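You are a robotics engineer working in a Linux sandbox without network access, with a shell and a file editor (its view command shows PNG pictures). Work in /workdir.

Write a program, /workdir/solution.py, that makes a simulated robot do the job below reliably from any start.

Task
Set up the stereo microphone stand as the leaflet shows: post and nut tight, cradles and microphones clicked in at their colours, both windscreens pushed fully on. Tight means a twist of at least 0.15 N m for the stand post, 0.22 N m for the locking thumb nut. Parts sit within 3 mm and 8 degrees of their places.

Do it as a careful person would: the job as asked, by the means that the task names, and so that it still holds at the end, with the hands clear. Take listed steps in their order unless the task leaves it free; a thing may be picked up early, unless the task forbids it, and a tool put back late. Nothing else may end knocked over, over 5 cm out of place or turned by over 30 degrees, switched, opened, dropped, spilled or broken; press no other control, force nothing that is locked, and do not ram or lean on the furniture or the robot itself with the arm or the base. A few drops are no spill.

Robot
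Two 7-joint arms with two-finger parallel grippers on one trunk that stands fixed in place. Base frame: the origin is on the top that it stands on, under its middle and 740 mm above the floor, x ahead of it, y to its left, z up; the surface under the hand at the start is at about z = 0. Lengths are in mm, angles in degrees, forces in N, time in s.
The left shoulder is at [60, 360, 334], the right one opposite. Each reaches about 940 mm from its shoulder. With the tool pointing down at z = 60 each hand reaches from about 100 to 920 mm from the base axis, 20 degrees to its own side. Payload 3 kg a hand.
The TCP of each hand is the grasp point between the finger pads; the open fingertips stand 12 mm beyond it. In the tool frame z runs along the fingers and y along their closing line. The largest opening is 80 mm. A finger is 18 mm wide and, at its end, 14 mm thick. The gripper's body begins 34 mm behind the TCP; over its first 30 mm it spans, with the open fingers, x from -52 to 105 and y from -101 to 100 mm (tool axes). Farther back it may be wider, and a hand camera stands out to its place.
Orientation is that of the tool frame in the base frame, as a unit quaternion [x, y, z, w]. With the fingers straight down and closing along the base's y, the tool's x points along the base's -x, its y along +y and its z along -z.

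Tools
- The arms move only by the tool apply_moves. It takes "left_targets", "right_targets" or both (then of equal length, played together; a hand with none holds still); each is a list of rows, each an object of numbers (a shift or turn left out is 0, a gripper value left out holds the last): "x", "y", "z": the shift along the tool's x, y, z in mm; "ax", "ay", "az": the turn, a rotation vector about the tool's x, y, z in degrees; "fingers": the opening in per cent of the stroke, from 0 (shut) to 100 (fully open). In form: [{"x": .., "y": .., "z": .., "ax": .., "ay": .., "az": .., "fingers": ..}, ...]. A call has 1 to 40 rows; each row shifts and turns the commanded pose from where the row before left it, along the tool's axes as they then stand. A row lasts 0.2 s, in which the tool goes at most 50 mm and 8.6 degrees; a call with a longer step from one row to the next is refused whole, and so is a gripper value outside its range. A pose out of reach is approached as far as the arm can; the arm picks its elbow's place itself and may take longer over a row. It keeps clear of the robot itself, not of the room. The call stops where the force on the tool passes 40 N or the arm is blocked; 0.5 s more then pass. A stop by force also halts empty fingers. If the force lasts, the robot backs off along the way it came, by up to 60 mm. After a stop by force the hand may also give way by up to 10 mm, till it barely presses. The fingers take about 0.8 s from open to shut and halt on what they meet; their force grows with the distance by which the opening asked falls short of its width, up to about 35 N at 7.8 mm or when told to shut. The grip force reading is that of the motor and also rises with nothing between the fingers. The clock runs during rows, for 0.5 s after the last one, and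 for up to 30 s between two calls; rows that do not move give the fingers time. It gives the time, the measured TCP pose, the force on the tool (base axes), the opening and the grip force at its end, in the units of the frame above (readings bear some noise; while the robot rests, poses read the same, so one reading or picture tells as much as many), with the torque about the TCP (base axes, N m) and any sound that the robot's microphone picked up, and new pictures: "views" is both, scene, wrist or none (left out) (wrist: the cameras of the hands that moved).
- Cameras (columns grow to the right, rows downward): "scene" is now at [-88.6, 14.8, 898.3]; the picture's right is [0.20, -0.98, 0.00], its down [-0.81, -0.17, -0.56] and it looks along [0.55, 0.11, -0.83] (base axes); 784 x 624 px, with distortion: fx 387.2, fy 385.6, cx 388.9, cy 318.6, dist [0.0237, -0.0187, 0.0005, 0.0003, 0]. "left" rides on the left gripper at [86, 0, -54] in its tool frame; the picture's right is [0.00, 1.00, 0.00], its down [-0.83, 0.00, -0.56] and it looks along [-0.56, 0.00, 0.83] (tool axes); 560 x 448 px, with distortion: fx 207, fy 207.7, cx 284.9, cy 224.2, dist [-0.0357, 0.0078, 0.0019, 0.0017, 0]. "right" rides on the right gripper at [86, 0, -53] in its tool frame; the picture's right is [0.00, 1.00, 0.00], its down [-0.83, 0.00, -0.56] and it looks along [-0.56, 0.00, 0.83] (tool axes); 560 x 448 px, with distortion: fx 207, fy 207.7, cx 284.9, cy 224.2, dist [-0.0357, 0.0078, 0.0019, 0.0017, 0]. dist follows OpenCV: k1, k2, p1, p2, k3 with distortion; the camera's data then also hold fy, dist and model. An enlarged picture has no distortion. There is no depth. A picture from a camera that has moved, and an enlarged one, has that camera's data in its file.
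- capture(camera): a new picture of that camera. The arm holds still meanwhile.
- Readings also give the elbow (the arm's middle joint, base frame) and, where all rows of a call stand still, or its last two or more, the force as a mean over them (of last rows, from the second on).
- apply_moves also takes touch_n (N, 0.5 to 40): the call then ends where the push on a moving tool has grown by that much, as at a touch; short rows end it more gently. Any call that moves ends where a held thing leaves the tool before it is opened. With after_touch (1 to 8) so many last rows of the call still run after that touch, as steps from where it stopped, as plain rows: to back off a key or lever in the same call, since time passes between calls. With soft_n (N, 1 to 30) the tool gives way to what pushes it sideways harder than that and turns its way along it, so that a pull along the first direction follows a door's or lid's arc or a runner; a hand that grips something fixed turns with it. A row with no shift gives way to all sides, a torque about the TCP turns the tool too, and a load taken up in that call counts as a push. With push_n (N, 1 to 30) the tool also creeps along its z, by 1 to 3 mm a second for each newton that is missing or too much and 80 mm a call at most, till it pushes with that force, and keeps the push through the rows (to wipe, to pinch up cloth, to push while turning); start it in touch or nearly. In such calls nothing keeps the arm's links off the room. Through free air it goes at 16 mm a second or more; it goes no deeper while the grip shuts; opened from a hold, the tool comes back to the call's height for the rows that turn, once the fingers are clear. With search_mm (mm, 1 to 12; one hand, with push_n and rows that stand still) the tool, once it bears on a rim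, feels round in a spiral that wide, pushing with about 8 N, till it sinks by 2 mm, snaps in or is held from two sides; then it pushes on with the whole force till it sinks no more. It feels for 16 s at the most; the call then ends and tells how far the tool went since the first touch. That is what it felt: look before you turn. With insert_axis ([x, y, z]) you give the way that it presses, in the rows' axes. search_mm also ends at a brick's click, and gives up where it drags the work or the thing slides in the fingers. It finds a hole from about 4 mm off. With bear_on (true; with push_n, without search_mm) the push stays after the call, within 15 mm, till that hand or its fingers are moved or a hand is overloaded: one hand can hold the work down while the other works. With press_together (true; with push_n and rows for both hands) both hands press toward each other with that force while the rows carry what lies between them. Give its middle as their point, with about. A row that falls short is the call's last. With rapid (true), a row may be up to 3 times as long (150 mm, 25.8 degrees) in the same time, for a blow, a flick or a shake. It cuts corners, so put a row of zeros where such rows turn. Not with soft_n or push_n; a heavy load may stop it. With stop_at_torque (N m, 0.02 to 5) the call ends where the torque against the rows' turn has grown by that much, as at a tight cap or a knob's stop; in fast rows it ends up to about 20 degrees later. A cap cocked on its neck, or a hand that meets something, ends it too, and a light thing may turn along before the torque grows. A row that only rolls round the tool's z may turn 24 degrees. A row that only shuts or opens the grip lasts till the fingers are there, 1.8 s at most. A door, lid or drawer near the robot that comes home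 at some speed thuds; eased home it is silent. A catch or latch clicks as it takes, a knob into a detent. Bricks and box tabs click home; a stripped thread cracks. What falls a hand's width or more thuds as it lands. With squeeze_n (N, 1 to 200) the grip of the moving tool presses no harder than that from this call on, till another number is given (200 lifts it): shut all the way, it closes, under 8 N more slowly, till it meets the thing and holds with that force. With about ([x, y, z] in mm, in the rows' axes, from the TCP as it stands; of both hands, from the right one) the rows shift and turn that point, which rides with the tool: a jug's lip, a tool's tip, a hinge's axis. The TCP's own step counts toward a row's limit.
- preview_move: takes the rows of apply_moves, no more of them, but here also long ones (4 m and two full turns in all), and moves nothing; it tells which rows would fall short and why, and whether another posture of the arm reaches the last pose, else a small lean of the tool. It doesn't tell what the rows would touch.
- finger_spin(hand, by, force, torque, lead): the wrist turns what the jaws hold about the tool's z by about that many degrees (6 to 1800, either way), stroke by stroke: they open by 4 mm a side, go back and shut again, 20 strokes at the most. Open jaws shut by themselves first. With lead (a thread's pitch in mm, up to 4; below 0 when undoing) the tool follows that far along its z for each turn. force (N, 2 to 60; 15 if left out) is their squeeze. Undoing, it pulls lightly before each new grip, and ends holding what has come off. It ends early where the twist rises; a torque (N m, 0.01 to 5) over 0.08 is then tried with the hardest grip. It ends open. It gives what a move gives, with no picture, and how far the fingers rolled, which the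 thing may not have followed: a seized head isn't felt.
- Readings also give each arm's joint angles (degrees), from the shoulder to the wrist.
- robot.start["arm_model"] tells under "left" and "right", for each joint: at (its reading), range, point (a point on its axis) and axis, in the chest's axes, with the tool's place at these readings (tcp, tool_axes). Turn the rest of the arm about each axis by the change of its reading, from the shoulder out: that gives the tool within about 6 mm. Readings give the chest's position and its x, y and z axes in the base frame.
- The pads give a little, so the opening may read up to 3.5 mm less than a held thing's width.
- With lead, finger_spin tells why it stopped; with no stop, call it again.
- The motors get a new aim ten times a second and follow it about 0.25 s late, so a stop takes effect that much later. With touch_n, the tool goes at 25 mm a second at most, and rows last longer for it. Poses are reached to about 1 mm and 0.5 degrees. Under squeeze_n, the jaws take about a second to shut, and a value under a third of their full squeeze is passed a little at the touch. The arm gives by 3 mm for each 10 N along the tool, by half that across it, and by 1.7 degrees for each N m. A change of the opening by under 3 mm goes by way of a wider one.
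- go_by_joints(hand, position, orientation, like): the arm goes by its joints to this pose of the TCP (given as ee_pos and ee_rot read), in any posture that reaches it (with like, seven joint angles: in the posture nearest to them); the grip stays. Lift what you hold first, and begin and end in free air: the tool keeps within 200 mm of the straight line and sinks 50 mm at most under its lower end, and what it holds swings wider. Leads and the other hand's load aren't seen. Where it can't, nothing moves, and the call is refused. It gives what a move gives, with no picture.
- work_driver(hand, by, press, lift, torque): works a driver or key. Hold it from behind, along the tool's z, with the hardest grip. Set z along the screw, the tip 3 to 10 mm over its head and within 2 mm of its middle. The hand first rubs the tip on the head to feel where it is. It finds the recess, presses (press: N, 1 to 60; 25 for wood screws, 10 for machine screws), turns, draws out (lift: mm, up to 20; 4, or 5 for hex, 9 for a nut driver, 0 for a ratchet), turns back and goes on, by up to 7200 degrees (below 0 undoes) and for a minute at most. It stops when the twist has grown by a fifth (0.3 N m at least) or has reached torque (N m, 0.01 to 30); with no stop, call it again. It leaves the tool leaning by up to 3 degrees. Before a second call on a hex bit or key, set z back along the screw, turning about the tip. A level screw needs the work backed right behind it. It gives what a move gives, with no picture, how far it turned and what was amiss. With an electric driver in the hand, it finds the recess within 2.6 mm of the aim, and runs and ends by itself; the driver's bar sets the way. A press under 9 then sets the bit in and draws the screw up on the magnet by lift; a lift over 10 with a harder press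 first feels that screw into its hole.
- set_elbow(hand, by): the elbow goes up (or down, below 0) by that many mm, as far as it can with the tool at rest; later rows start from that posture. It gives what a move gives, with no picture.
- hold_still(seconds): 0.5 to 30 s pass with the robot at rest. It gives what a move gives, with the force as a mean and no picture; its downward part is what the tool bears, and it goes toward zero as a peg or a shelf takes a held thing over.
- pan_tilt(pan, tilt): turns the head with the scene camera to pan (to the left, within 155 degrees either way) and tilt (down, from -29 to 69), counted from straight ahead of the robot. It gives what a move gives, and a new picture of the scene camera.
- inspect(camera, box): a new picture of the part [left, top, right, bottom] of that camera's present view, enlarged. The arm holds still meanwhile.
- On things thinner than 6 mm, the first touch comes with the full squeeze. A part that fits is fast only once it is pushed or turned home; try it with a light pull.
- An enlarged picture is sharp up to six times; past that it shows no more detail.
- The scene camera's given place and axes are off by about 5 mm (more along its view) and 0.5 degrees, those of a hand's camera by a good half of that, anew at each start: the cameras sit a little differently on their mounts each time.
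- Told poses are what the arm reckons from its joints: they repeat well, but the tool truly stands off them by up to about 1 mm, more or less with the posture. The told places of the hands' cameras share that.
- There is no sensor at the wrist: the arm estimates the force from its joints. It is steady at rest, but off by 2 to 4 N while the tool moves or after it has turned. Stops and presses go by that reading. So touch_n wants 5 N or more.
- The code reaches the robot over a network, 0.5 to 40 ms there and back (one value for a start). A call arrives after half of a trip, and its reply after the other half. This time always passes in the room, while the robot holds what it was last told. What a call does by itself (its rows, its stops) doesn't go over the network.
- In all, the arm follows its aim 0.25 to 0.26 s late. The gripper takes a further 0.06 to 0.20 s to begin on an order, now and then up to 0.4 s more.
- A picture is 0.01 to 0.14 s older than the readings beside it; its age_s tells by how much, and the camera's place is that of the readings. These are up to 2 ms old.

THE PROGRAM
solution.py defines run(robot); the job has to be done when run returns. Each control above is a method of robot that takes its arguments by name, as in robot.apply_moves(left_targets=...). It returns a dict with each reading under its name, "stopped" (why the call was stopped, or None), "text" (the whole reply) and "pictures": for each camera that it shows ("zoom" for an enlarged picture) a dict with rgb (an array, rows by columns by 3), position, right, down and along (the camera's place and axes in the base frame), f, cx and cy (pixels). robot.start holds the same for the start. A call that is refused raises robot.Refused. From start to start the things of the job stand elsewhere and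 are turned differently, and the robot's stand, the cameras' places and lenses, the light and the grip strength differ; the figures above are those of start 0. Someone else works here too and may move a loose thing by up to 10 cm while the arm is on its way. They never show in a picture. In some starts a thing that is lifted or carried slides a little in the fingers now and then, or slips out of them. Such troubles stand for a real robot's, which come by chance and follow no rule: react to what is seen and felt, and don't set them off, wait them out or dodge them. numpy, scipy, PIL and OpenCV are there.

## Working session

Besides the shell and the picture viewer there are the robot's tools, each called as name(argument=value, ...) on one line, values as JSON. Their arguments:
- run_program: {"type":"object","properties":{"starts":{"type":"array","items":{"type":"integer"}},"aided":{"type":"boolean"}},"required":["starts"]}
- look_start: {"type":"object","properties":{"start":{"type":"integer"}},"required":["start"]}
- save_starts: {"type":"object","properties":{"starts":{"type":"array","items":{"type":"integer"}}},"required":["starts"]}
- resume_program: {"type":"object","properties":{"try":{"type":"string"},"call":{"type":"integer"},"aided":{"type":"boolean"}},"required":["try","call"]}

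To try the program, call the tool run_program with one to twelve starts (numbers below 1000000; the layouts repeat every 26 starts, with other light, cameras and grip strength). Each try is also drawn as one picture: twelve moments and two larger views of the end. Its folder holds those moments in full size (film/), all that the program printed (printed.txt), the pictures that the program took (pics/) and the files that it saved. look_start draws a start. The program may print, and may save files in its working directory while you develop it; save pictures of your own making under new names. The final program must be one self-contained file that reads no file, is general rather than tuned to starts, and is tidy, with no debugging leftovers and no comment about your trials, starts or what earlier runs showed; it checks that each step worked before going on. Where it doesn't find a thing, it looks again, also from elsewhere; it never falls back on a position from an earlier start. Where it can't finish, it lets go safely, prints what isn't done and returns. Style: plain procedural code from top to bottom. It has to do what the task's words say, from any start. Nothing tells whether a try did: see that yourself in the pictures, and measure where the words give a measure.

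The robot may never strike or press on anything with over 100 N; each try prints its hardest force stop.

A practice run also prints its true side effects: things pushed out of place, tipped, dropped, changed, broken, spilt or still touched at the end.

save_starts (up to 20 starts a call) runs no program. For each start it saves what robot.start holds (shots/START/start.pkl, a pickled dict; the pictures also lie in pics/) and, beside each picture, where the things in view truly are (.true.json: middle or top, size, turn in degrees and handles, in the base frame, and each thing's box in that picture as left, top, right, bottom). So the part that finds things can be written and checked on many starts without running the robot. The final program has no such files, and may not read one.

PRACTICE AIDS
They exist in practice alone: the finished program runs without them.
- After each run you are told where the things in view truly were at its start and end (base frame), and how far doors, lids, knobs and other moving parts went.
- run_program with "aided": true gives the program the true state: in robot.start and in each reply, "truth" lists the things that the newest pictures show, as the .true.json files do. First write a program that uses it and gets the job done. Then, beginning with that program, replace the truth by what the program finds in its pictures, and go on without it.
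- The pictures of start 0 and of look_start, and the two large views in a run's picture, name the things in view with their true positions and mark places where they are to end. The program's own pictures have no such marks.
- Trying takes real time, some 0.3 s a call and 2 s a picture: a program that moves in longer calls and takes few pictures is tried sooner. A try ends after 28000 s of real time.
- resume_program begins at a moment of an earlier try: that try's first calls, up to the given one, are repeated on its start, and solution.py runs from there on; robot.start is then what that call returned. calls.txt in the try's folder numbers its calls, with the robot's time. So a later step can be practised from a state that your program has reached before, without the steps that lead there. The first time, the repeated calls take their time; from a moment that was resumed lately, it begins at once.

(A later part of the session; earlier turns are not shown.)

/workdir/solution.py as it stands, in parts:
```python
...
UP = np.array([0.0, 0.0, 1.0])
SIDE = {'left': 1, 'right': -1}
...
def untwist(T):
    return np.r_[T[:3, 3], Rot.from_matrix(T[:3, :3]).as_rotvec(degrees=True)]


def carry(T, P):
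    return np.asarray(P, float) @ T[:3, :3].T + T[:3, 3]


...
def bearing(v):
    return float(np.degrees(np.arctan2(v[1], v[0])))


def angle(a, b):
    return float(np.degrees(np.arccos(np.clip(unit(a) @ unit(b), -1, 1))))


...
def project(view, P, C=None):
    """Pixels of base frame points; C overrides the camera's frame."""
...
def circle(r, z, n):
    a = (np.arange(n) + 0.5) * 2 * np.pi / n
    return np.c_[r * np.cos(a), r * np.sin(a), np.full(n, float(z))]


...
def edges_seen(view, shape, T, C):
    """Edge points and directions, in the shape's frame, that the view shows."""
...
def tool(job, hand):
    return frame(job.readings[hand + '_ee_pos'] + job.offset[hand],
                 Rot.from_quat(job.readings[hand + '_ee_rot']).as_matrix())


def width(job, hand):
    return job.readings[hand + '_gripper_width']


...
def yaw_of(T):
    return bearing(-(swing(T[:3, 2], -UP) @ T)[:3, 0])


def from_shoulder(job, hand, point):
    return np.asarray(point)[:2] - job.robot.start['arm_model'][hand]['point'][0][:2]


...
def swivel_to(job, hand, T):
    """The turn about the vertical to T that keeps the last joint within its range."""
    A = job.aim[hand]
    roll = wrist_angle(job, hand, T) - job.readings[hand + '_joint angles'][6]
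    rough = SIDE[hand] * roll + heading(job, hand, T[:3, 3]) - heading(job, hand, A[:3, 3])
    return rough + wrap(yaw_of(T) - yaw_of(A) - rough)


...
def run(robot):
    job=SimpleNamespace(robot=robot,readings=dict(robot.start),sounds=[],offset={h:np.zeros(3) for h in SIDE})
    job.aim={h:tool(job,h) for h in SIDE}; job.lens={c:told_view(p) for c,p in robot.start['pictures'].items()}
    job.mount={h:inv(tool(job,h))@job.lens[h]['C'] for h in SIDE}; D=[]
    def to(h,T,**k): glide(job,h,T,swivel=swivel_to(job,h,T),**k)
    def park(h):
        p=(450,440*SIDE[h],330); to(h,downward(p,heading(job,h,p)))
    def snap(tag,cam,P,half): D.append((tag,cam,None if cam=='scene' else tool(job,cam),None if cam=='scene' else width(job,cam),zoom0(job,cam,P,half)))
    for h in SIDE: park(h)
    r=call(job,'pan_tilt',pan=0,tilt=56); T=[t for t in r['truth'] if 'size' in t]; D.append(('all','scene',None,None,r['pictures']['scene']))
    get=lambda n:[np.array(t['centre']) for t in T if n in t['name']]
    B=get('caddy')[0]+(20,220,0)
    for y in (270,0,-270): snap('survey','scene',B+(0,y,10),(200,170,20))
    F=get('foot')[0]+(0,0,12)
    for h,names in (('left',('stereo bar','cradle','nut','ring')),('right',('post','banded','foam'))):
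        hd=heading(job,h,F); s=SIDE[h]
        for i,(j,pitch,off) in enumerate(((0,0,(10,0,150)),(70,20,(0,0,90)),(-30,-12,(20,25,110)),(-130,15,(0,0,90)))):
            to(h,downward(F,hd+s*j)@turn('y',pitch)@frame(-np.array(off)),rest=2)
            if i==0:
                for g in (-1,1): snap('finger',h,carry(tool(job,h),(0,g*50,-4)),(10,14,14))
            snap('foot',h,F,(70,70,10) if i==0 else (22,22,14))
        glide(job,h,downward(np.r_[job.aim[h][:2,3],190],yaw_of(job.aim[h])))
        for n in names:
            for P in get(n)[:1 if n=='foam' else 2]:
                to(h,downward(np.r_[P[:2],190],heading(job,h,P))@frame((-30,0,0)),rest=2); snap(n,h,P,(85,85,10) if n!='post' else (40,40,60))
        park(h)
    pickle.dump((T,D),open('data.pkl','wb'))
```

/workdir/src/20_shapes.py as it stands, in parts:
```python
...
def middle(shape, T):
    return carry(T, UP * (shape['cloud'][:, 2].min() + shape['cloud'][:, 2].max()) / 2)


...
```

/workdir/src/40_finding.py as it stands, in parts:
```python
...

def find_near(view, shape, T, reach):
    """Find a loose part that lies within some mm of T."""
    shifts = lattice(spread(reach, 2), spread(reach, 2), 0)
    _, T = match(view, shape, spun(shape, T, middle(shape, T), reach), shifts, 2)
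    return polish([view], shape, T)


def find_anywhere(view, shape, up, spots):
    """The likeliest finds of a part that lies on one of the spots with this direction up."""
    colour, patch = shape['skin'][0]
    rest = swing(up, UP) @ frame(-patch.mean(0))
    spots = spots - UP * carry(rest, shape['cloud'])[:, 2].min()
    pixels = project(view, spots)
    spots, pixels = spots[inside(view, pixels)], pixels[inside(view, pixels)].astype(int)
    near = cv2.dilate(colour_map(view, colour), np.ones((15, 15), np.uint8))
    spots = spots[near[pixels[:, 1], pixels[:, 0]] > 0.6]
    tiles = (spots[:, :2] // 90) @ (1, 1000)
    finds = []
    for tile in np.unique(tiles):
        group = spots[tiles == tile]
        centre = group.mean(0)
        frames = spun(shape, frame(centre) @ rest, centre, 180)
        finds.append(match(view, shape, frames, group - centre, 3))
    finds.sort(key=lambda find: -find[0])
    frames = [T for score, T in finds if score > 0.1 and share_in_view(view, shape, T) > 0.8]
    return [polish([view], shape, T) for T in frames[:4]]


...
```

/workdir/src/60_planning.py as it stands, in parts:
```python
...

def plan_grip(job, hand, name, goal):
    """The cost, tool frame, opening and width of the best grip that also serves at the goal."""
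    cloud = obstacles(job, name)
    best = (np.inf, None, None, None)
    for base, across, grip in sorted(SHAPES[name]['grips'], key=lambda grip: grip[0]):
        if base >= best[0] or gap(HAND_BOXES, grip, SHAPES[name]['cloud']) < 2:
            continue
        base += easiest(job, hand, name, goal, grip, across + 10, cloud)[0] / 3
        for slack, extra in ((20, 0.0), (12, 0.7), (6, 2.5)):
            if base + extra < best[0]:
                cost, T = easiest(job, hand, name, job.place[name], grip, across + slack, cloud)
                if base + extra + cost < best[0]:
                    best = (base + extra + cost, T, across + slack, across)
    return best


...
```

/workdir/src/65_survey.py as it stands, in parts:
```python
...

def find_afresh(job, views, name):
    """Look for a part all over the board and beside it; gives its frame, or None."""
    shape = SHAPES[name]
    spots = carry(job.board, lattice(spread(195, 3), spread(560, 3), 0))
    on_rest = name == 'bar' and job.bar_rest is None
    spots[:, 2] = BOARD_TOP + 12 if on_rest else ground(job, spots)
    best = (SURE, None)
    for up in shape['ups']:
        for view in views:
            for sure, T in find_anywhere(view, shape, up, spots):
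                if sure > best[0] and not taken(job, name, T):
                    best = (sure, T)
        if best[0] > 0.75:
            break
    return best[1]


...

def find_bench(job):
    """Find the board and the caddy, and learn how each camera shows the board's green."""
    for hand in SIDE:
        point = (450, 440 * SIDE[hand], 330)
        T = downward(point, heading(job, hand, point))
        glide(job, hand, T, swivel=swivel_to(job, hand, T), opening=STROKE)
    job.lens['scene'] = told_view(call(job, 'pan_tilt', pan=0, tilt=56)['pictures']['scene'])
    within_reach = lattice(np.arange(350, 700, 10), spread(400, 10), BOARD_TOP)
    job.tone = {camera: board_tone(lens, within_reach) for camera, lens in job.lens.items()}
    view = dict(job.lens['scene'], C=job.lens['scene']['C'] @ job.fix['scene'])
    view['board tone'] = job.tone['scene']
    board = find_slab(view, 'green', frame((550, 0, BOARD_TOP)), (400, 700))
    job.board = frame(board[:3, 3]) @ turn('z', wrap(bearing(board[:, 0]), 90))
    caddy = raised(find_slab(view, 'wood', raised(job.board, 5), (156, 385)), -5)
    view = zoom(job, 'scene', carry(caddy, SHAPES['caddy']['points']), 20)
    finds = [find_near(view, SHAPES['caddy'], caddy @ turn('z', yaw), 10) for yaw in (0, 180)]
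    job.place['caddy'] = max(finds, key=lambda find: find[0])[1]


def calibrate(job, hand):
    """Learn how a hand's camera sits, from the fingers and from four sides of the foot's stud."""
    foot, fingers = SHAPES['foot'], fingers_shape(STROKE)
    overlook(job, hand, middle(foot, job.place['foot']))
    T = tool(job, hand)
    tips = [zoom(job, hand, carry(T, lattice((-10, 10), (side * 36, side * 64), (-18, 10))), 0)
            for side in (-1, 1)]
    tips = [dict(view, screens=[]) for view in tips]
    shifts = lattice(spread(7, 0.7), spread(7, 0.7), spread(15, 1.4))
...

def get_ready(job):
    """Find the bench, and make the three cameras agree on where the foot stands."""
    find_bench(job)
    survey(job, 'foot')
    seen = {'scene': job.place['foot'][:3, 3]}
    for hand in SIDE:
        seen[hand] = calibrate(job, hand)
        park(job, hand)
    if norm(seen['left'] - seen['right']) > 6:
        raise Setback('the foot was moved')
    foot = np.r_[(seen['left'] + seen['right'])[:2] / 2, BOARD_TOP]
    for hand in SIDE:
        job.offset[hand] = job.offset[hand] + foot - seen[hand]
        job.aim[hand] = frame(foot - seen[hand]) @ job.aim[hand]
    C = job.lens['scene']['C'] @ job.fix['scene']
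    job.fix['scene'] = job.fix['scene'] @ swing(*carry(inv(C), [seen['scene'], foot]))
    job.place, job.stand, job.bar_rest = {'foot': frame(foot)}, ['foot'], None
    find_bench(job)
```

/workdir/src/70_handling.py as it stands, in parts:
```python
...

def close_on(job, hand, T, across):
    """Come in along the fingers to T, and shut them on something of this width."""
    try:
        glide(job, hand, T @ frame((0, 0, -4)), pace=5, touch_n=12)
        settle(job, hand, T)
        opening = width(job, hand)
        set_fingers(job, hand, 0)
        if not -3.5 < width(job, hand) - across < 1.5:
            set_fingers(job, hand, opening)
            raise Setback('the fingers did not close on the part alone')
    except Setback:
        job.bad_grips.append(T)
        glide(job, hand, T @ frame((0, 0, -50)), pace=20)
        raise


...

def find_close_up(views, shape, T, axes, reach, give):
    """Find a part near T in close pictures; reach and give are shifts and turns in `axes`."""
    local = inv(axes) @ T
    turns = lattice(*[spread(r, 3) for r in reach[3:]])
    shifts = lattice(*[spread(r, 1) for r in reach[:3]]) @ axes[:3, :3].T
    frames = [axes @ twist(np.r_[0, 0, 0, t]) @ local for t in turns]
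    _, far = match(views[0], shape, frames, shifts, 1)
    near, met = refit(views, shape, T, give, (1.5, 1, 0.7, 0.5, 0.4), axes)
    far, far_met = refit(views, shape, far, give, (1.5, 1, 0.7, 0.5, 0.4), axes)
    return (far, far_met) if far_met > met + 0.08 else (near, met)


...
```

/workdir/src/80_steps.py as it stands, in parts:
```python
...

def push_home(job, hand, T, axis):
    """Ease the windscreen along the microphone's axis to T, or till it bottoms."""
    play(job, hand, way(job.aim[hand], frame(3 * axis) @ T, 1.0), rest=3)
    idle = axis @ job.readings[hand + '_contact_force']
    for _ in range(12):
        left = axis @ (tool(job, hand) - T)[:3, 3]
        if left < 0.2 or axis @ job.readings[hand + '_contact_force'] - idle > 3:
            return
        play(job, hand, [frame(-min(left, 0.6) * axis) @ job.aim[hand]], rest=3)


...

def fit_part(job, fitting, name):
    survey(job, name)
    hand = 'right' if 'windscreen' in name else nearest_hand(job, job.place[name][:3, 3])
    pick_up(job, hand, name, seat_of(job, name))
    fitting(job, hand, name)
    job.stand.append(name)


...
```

```bash
cd /workdir && cat dev/base.py | head -60; python3 -c "
import json
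d=json.load(open('shots/3/pics/000_scene.true.json'))
print(d.keys())
for t in d['things']: print(t)
"; nproc; free -g
```

```text
import numpy as np, cv2, pickle
from scipy.spatial.transform import Rotation as Rot

S = {}
def note(r):
    S.update({k: v for k, v in r.items() if k != 'pictures'})
    return r
def pose(h):
    return np.array(S[h + '_ee_pos'], float), Rot.from_quat(S[h + '_ee_rot']).as_matrix()
def down(yaw=0.0):
    return Rot.from_euler('z', yaw, degrees=True).as_matrix() @ np.diag([-1., 1, -1])
def rows_between(p0, R0, p1, R1, step=45., turn=8.):
    rv = Rot.from_matrix(R0.T @ R1).as_rotvec(degrees=True)
    n = int(max(1, np.ceil(np.linalg.norm(p1 - p0) / step), np.ceil(np.linalg.norm(rv) / turn)))
    rows = []; R = R0
    for i in range(n):
        d = R.T @ (p1 - p0) / n
        rows.append(dict(zip(('x', 'y', 'z', 'ax', 'ay', 'az'), map(float, [*d, *(rv / n)]))))
        R = R @ Rot.from_rotvec(rv / n, degrees=True).as_matrix()
    return rows
def go(robot, h, p=None, R=None, step=45., turn=8., fingers=None, **kw):
    p0, R0 = pose(h)
    rows = rows_between(p0, R0, p0 if p is None else np.array(p, float), R0 if R is None else R, step, turn)
    if fingers is not None: rows[0]['fingers'] = fingers
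    for i in range(0, len(rows), 40):
        r = note(robot.apply_moves(**{h + '_targets': rows[i:i + 40]}, **kw))
        if r['stopped']:
            print('stopped', r['stopped']); break
    return r
def project(c, P):
    d = np.atleast_2d(np.asarray(P, float)) - c['position']
    z = d @ c['along']; x = d @ c['right'] / z; y = d @ c['down'] / z
    if 'dist' in c:
        k1, k2, p1, p2, k3 = c['dist']; r2 = x * x + y * y
        g = 1 + r2 * (k1 + r2 * (k2 + r2 * k3))
        x, y = x * g + 2 * p1 * x * y + p2 * (r2 + 2 * x * x), y * g + p1 * (r2 + 2 * y * y) + 2 * p2 * x * y
    return np.stack([c['cx'] + c['f'] * x, c['cy'] + c.get('fy', c['f']) * y], -1)
def zoom_at(robot, cam, c, P, half):
    u = project(c, P)[0]; z = (np.array(P) - c['position']) @ c['along']
    H, W = c['rgb'].shape[:2]
    hh = max(half * c['f'] / z, H / 12); hw = hh * W / H
    u = np.clip(u, [hw, hh], [W - hw, H - hh])
    return robot.inspect(camera=cam, box=[int(u[0] - hw), int(u[1] - hh), int(u[0] + hw), int(u[1] + hh)])['pictures']['zoom']
def tilt(yaw, pitch=0.0):
    return down(yaw) @ Rot.from_euler('y', pitch, degrees=True).as_matrix()
def look(robot, h, P, R, dist, half, off=(0,0,0)):
    P=np.array(P,float)
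    cam=np.array([86,0,-54.]); d=np.array([-0.35,0,0.937])
    p=P-R@(cam+d*dist)
    c=go(robot,h,p,R,views='wrist')['pictures'][h]
    return zoom_at(robot,h,c,P,half)
def brief(r, h):
    extra=[l for l in r['text'].split('\n') if not l.startswith(('clock','left_','right_','chest','head pan','left joints','right joints'))]
    print(f"t={r['clock']} {h} p={r[h+'_ee_pos']} F={r[h+'_contact_force']} M={r[h+'_moment']} w={r[h+'_gripper_width']} g={r[h+'_grasp_force']}", extra)
def fine(robot,h,p,R,n=2):
    for i in range(n):
        go(robot,h,p,R); note(robot.hold_still(seconds=0.5))
def mv(robot,h,rows,**kw):
    r=note(robot.apply_moves(**{h+'_targets':rows},**kw)); brief(r,h); return r
def shot(robot,h,P=(0,0,10),half=30):
dict_keys(['time_s', 'things'])
{'name': 'microphone stand foot', 'centre': [441.0, 13.0, 30.0], 'size': [140.0, 140.0, 42.0], 'yaw': 118.0, 'tilt': 0, 'foot_top_z': [9.0, 51.0], 'box': [351, 309, 405, 357]}
{'name': 'damping ring', 'centre': [500.0, 170.0, 14.0], 'size': [32.0, 32.0, 9.0], 'yaw': 50.0, 'tilt': 0, 'foot_top_z': [9.0, 18.0], 'box': [312, 309, 325, 320]}
{'name': 'stereo bar', 'centre': [402.0, 246.0, 31.0], 'size': [200.0, 28.0, 20.0], 'yaw': 90.0, 'tilt': 0, 'foot_top_z': [21.0, 41.0], 'box': [242, 338, 325, 351]}
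{'name': 'foam windscreen', 'centre': [421.0, -271.0, 32.0], 'size': [36.0, 36.0, 48.0], 'yaw': 91.0, 'tilt': 90, 'foot_top_z': [12.0, 52.0], 'box': [483, 324, 500, 346]}
{'name': 'foam windscreen', 'centre': [421.0, -211.0, 32.0], 'size': [36.0, 36.0, 48.0], 'yaw': 90.0, 'tilt': 90, 'foot_top_z': [12.0, 52.0], 'box': [459, 324, 476, 347]}
{'name': 'stand post', 'centre': [399.0, -144.0, 71.0], 'size': [23.0, 23.0, 114.0], 'yaw': 90.0, 'tilt': 0, 'foot_top_z': [14.0, 128.0], 'box': [436, 320, 450, 350]}
{'name': 'locking thumb nut', 'centre': [618.0, 226.0, 17.0], 'size': [32.0, 32.0, 16.0], 'yaw': 67.0, 'tilt': 0, 'foot_top_z': [9.0, 25.0], 'box': [295, 272, 308, 284]}
{'name': 'microphone cradle', 'centre': [473.0, 267.0, 28.0], 'size': [27.0, 32.0, 38.0], 'yaw': 24.0, 'tilt': 0, 'foot_top_z': [9.0, 47.0], 'box': [270, 310, 287, 329]}
{'name': 'white banded microphone', 'centre': [547.0, -207.0, 31.0], 'size': [20.0, 124.0, 20.0], 'yaw': 90.0, 'tilt': 7, 'foot_top_z': [20.0, 42.0], 'box': [454, 275, 467, 316]}
{'name': 'microphone cradle', 'centre': [493.0, 221.0, 28.0], 'size': [27.0, 32.0, 38.0], 'yaw': 90.0, 'tilt': 0, 'foot_top_z': [9.0, 47.0], 'box': [290, 305, 303, 321]}
{'name': 'red banded microphone', 'centre': [619.0, -335.0, 19.0], 'size': [20.0, 124.0, 20.0], 'yaw': 161.0, 'tilt': 11, 'foot_top_z': [7.0, 31.0], 'box': [479, 267, 526, 285]}
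{'name': 'bar rest', 'centre': [402.0, 246.0, 15.0], 'size': [112.0, 50.0, 12.0], 'yaw': 90.0, 'tilt': 0, 'foot_top_z': [9.0, 21.0], 'box': [260, 337, 308, 357]}
{'name': 'microphone caddy', 'centre': [490.0, -204.0, 19.0], 'size': [200.0, 260.0, 19.0], 'yaw': 90.0, 'tilt': 0, 'foot_top_z': [9.0, 28.0], 'box': [420, 277, 507, 362]}
{'name': 'microphone project board', 'centre': [509.0, 16.0, 5.0], 'size': [800.0, 330.0, 9.0], 'yaw': 90.0, 'tilt': 0, 'foot_top_z': [0.0, 9.0], 'box': [212, 263, 540, 372]}
{'name': 'microphone stand leaflet', 'centre': [213.0, 33.0, 133.0], 'size': [420.0, 193.0, 265.0], 'yaw': 94.0, 'tilt': 0, 'foot_top_z': [0.0, 265.0], 'box': [236, 374, 491, 474]}
{'name': 'green patch plug', 'centre': [371.0, -421.0, 7.0], 'size': [14.0, 14.0, 68.0], 'yaw': 71.0, 'tilt': 90, 'foot_top_z': [0.0, 14.0], 'box': [549, 344, 558, 369]}
2
               total        used        free      shared  buff/cache   available
Mem:               3           0           3           0           0           3
Swap:              0           0           0
```

```bash
cd /workdir && cat > dev/hooks.py <<'EOF'


# ======== DEV HOOKS
import time as _time, pickle as _pickle, json as _json, os as _os, traceback as _tb
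np.set_printoptions(suppress=True, linewidth=200, precision=2)
_D = dict(n=0, clock=0.0, truth={}, pic=0, t0=_time.time(), job=None)
_OPT = _json.load(open('/workdir/dev/opt.json'))
def _log(*a):
    with open('log.txt', 'a') as f: print(f"[{_D['n']} {_D['clock']:.0f}s]", *a, file=f)
def _p(T):
    if T is None: return 'None'
    return f"{T[:3,3].round(1)} z{T[:3,2].round(2)} xb{bearing(T[:3,0]):.1f}"
def _name(shape):
    return next((n for n, s in SHAPES.items() if s is shape), '?')
def _draw(tag, views, shape, T, T0=None):
    ims = []
    for v in views:
        im = v['rgb'][:, :, ::-1].copy()
        for X, col in ((T0, (0, 0, 255)), (T, (0, 255, 0))):
            if X is not None:
                P, _ = edges_seen(v, shape, X, v['C'])
                for q in project(v, carry(X, P)):
                    cv2.circle(im, tuple(np.round(q * 16).astype(int).tolist()), 16, col, -1, cv2.LINE_AA, 4)
        ims.append(im)
    H = max(i.shape[0] for i in ims)
    _os.makedirs('fit', exist_ok=True)
    cv2.imwrite(f"fit_{_D['n']:04d}_{tag.replace(' ', '_')}.jpg", np.hstack([np.pad(i, ((0, H - i.shape[0]), (0, 0), (0, 0))) for i in ims]), [1, 90])
def _wrap(name, after=None, before=None):
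    f = globals()[name]
    def g(*a, **k):
        s = before(*a, **k) if before else None
        t = _time.process_time()
        r = f(*a, **k)
        _D['dt'] = _time.process_time() - t; _D['s'] = s
        if after: after(r, *a, **k)
        return r
    globals()[name] = g
def _a_call(r, job, control, **k):
    _D['n'] += 1; _D['clock'] = r.get('clock', _D['clock'])
    for t in r.get('truth', []) or []: _D['truth'][t['name']] = t
    extra = [l for l in r['text'].split('\n') if l and not l.startswith(('clock', 'left_', 'right_', 'chest', 'head pan', 'left joints', 'right joints'))]
    if extra and control not in ('inspect', 'capture', 'pan_tilt'): _log('  !', control, extra)
    with open('trace.txt', 'a') as f:
        for h in SIDE:
            if h + '_targets' in k or k.get('hand') == h:
                R = job.readings
                print(_D['n'], f"{_D['clock']:.1f}", control[:6], h[0], np.array(R[h + '_ee_pos']), f"yaw {yaw_of(tool(job, h)):.1f} lean {angle(tool(job, h)[:3, 2], -UP):.1f}", 'F', np.array(R[h + '_contact_force']), 'w', R[h + '_gripper_width'], R[h + '_grasp_force'], 'j', np.array(R[h + '_joint angles']).round(), 'e', np.array(R[h + '_elbow']).round(), file=f)
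_wrap('call', _a_call)
def _a_near(r, view, shape, T, reach):
    if norm(view['C'][:3, 3] - T[:3, 3]) < 600 or r[0] < 0.65:
        _log('  near', _name(shape), f'{r[0]:.2f}', _p(r[1]), 'moved', (middle(shape, r[1]) - middle(shape, T)).round(1))
        _draw('near ' + _name(shape), [view], shape, r[1])
_wrap('find_near', _a_near)
_wrap('find_anywhere', lambda r, view, shape, up, spots: _D.setdefault('any', []).extend(round(float(s), 2) for s, T in r))
def _a_afresh(r, job, views, name):
    _log('  afresh', name, _p(r), sorted(_D.pop('any', []))[::-1][:5], f"{_D['dt']:.1f}s")
_wrap('find_afresh', _a_afresh)
def _a_close(r, views, shape, T, axes, reach, give):
    _log('  close', _name(shape), len(views), f'{r[1]:.2f}', _p(r[0]), 'd', untwist(inv(axes) @ r[0] @ inv(T) @ axes).round(1), f"{_D['dt']:.1f}s")
    _draw('close ' + _name(shape), views, shape, r[0])
    if _OPT.get('dump'): _pickle.dump(([{k: x for k, x in v.items() if isinstance(k, str) and k != 'screens'} | dict(screens=[(_name(s) if _name(s) != '?' else s, b) for s, b in v['screens']]) for v in views], _name(shape), T, axes, reach, give), open(f"close_{_D['n']:04d}.pkl", 'wb'))
_wrap('find_close_up', _a_close)
_wrap('find_bench', lambda r, job: _log('bench', _p(job.board), 'caddy', _p(job.place['caddy']), job.tone))
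_wrap('calibrate', lambda r, job, hand: _log('calibrate', hand, r, untwist(job.fix[hand])))
_wrap('get_ready', lambda r, job: _log('ready', job.offset, untwist(job.fix['scene'])))
_wrap('plan_grip', lambda r, job, hand, name, goal: _log('  plan', name, hand, f'{r[0]:.1f}', _p(r[1]), r[2:], f"{_D['dt']:.1f}s"))
_wrap('close_on', lambda r, job, hand, T, across: _log('  closed', width(job, hand), untwist(inv(T) @ tool(job, hand)), job.readings[hand + '_contact_force']))
_wrap('feed', lambda r, job, hand, T, start, end, **k: _log('  feed', start, end, f'-> {r:.1f}', _p(T), job.readings[hand + '_contact_force']))
_wrap('lean_on', lambda r, job, hand, T, force: _log('  lean', force, (tool(job, hand) - T)[:3, 3], job.readings[hand + '_contact_force']))
_wrap('push_home', lambda r, job, hand, T, axis: _log('  pushed', (tool(job, hand) - T)[:3, 3], job.readings[hand + '_contact_force']))
_wrap('confirm', lambda r, job, hand, name, tol: _log('  CONFIRM', name, r))
def _b_fit(job, fitting, name):
    _log('=====', name, f"real {_time.time() - _D['t0']:.0f}")
    _pickle.dump({k: v for k, v in vars(job).items() if k != 'robot'} | dict(arm_model=job.robot.start['arm_model'], lens={c: {k: x for k, x in v.items() if isinstance(k, str)} for c, v in job.lens.items()}), open(f"job_{_D['n']:04d}.pkl", 'wb'))
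_wrap('fit_part', before=_b_fit)
_print = print
def print(*a, **k):
    if 'file' not in k: _log('>>>', *a)
    _print(*a, **k)
_run = run
def run(robot):
    if robot.start['clock'] > 0:
        state = _pickle.load(open(_OPT['resume'], 'rb'))
        _D['n'] = int(_OPT['resume'][-8:-4])
        robot.start['arm_model'] = state.pop('arm_model')
        globals()['new_job'] = lambda robot: SimpleNamespace(robot=robot, **state)
        globals()['get_ready'] = lambda job: None
    try:
        _run(robot)
    except Exception:
        _log(_tb.format_exc()); raise
    _print('calls', _D['n'], 'clock', _D['clock'], 'real', round(_time.time() - _D['t0']), 'cpu', round(_time.process_time()))
EOF
sed -i "/_os.makedirs/d" dev/hooks.py
echo '{"dump":1}' > dev/opt.json
cat > mk.sh <<'EOF'
#!/bin/bash
cd /workdir
if [ "$1" = final ]; then cat src/*.py > solution.py; else cat src/*.py dev/hooks.py > solution.py; fi
python3 -c "import solution" && wc -l solution.py
EOF
chmod +x mk.sh; ./mk.sh; head -5 runs/022*31/calls.txt; ls runs/022*31
```

```text
1638 solution.py
1 1.9 s apply_moves
2 3.8 s apply_moves
3 4.9 s pan_tilt
4 5.0 s inspect
5 5.0 s inspect
calls.txt
data.pkl
film
film.png
pics
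printed.txt
solution.py
```

run_program(starts=[0], aided=true)

```text
start 0: the program ran to its end; ended at 1327 s after 836 calls; force stops 0; side effects: none; picture: runs/023_start0/film.png
truly, at the start (base frame, mm): microphone stand foot middle [527.0, 70.0, 30.0], turned -155.0 degrees; damping ring middle [387.0, -8.0, 14.0], turned -93.0 degrees; stereo bar middle [398.0, 300.0, 31.0], turned 90.0 degrees; foam windscreen middle [414.0, -217.0, 32.0], turned 90.0 degrees; foam windscreen middle [414.0, -157.0, 32.0], turned 90.0 degrees; stand post middle [393.0, -90.0, 71.0], turned 90.0 degrees; locking thumb nut middle [588.0, 387.0, 17.0], turned 102.0 degrees; microphone cradle middle [486.0, 442.0, 28.0], turned -60.0 degrees; white banded microphone middle [527.0, -137.0, 24.0], turned -145.0 degrees; microphone cradle middle [490.0, 374.0, 28.0], turned -38.0 degrees; red banded microphone middle [540.0, -214.0, 31.0], turned 90.0 degrees; microphone caddy middle [483.0, -150.0, 19.0], turned 90.0 degrees; bar rest middle [398.0, 300.0, 15.0], turned 90.0 degrees; microphone project board middle [503.0, 70.0, 5.0], turned 90.0 degrees; green patch plug middle [371.0, -371.0, 7.0], turned 71.0 degrees; green patch plug middle [371.0, -419.0, 7.0], turned -71.0 degrees
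truly, at the end (base frame, mm): microphone stand foot middle [527.0, 70.0, 30.0], turned -155.0 degrees; damping ring middle [527.0, 69.0, 134.0], turned 159.0 degrees; stereo bar middle [526.0, 70.0, 148.0], turned -3.0 degrees; foam windscreen middle [414.0, -214.0, 32.0], turned 91.0 degrees; foam windscreen middle [414.0, -154.0, 32.0], turned 91.0 degrees; stand post middle [527.0, 70.0, 96.0], turned 90.0 degrees; locking thumb nut middle [527.0, 70.0, 154.0], turned 47.0 degrees; microphone cradle middle [451.0, 75.0, 166.0], turned 177.0 degrees; white banded microphone middle [451.0, 71.0, 179.0], turned -3.0 degrees; microphone cradle middle [601.0, 66.0, 166.0], turned 177.0 degrees; red banded microphone middle [601.0, 63.0, 179.0], turned -3.0 degrees; green patch plug middle [371.0, -419.0, 7.0], turned -71.0 degrees; green patch plug middle [371.0, -371.0, 7.0], turned 71.0 degrees; bar rest middle [398.0, 300.0, 15.0], turned 90.0 degrees; green synthesiser lead middle [262.0, -395.0, 3.0]; microphone caddy middle [483.0, -147.0, 19.0], turned 90.0 degrees
The post is on.
The ring is on.
The bar is on.
The nut is on.
The red cradle is on.
The white cradle is on.
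Setback: the fingers did not close on the part alone.
Setback: the white microphone does not click in.
Setback: the fingers did not close on the part alone.
Setback: the white microphone does not click in.
Setback: the fingers did not close on the part alone.
Setback: the white microphone does not click in.
Setback: the fingers did not close on the part alone.
Setback: the white microphone does not click in.
Setback: the red microphone does not click in.
Setback: the white microphone does not click in.
Setback: the red microphone is not to be seen.
Setback: the white microphone does not click in.
Not done: red microphone, white microphone, first windscreen, second windscreen.
calls 836 clock 1326.6 real 2177 cpu 172
```

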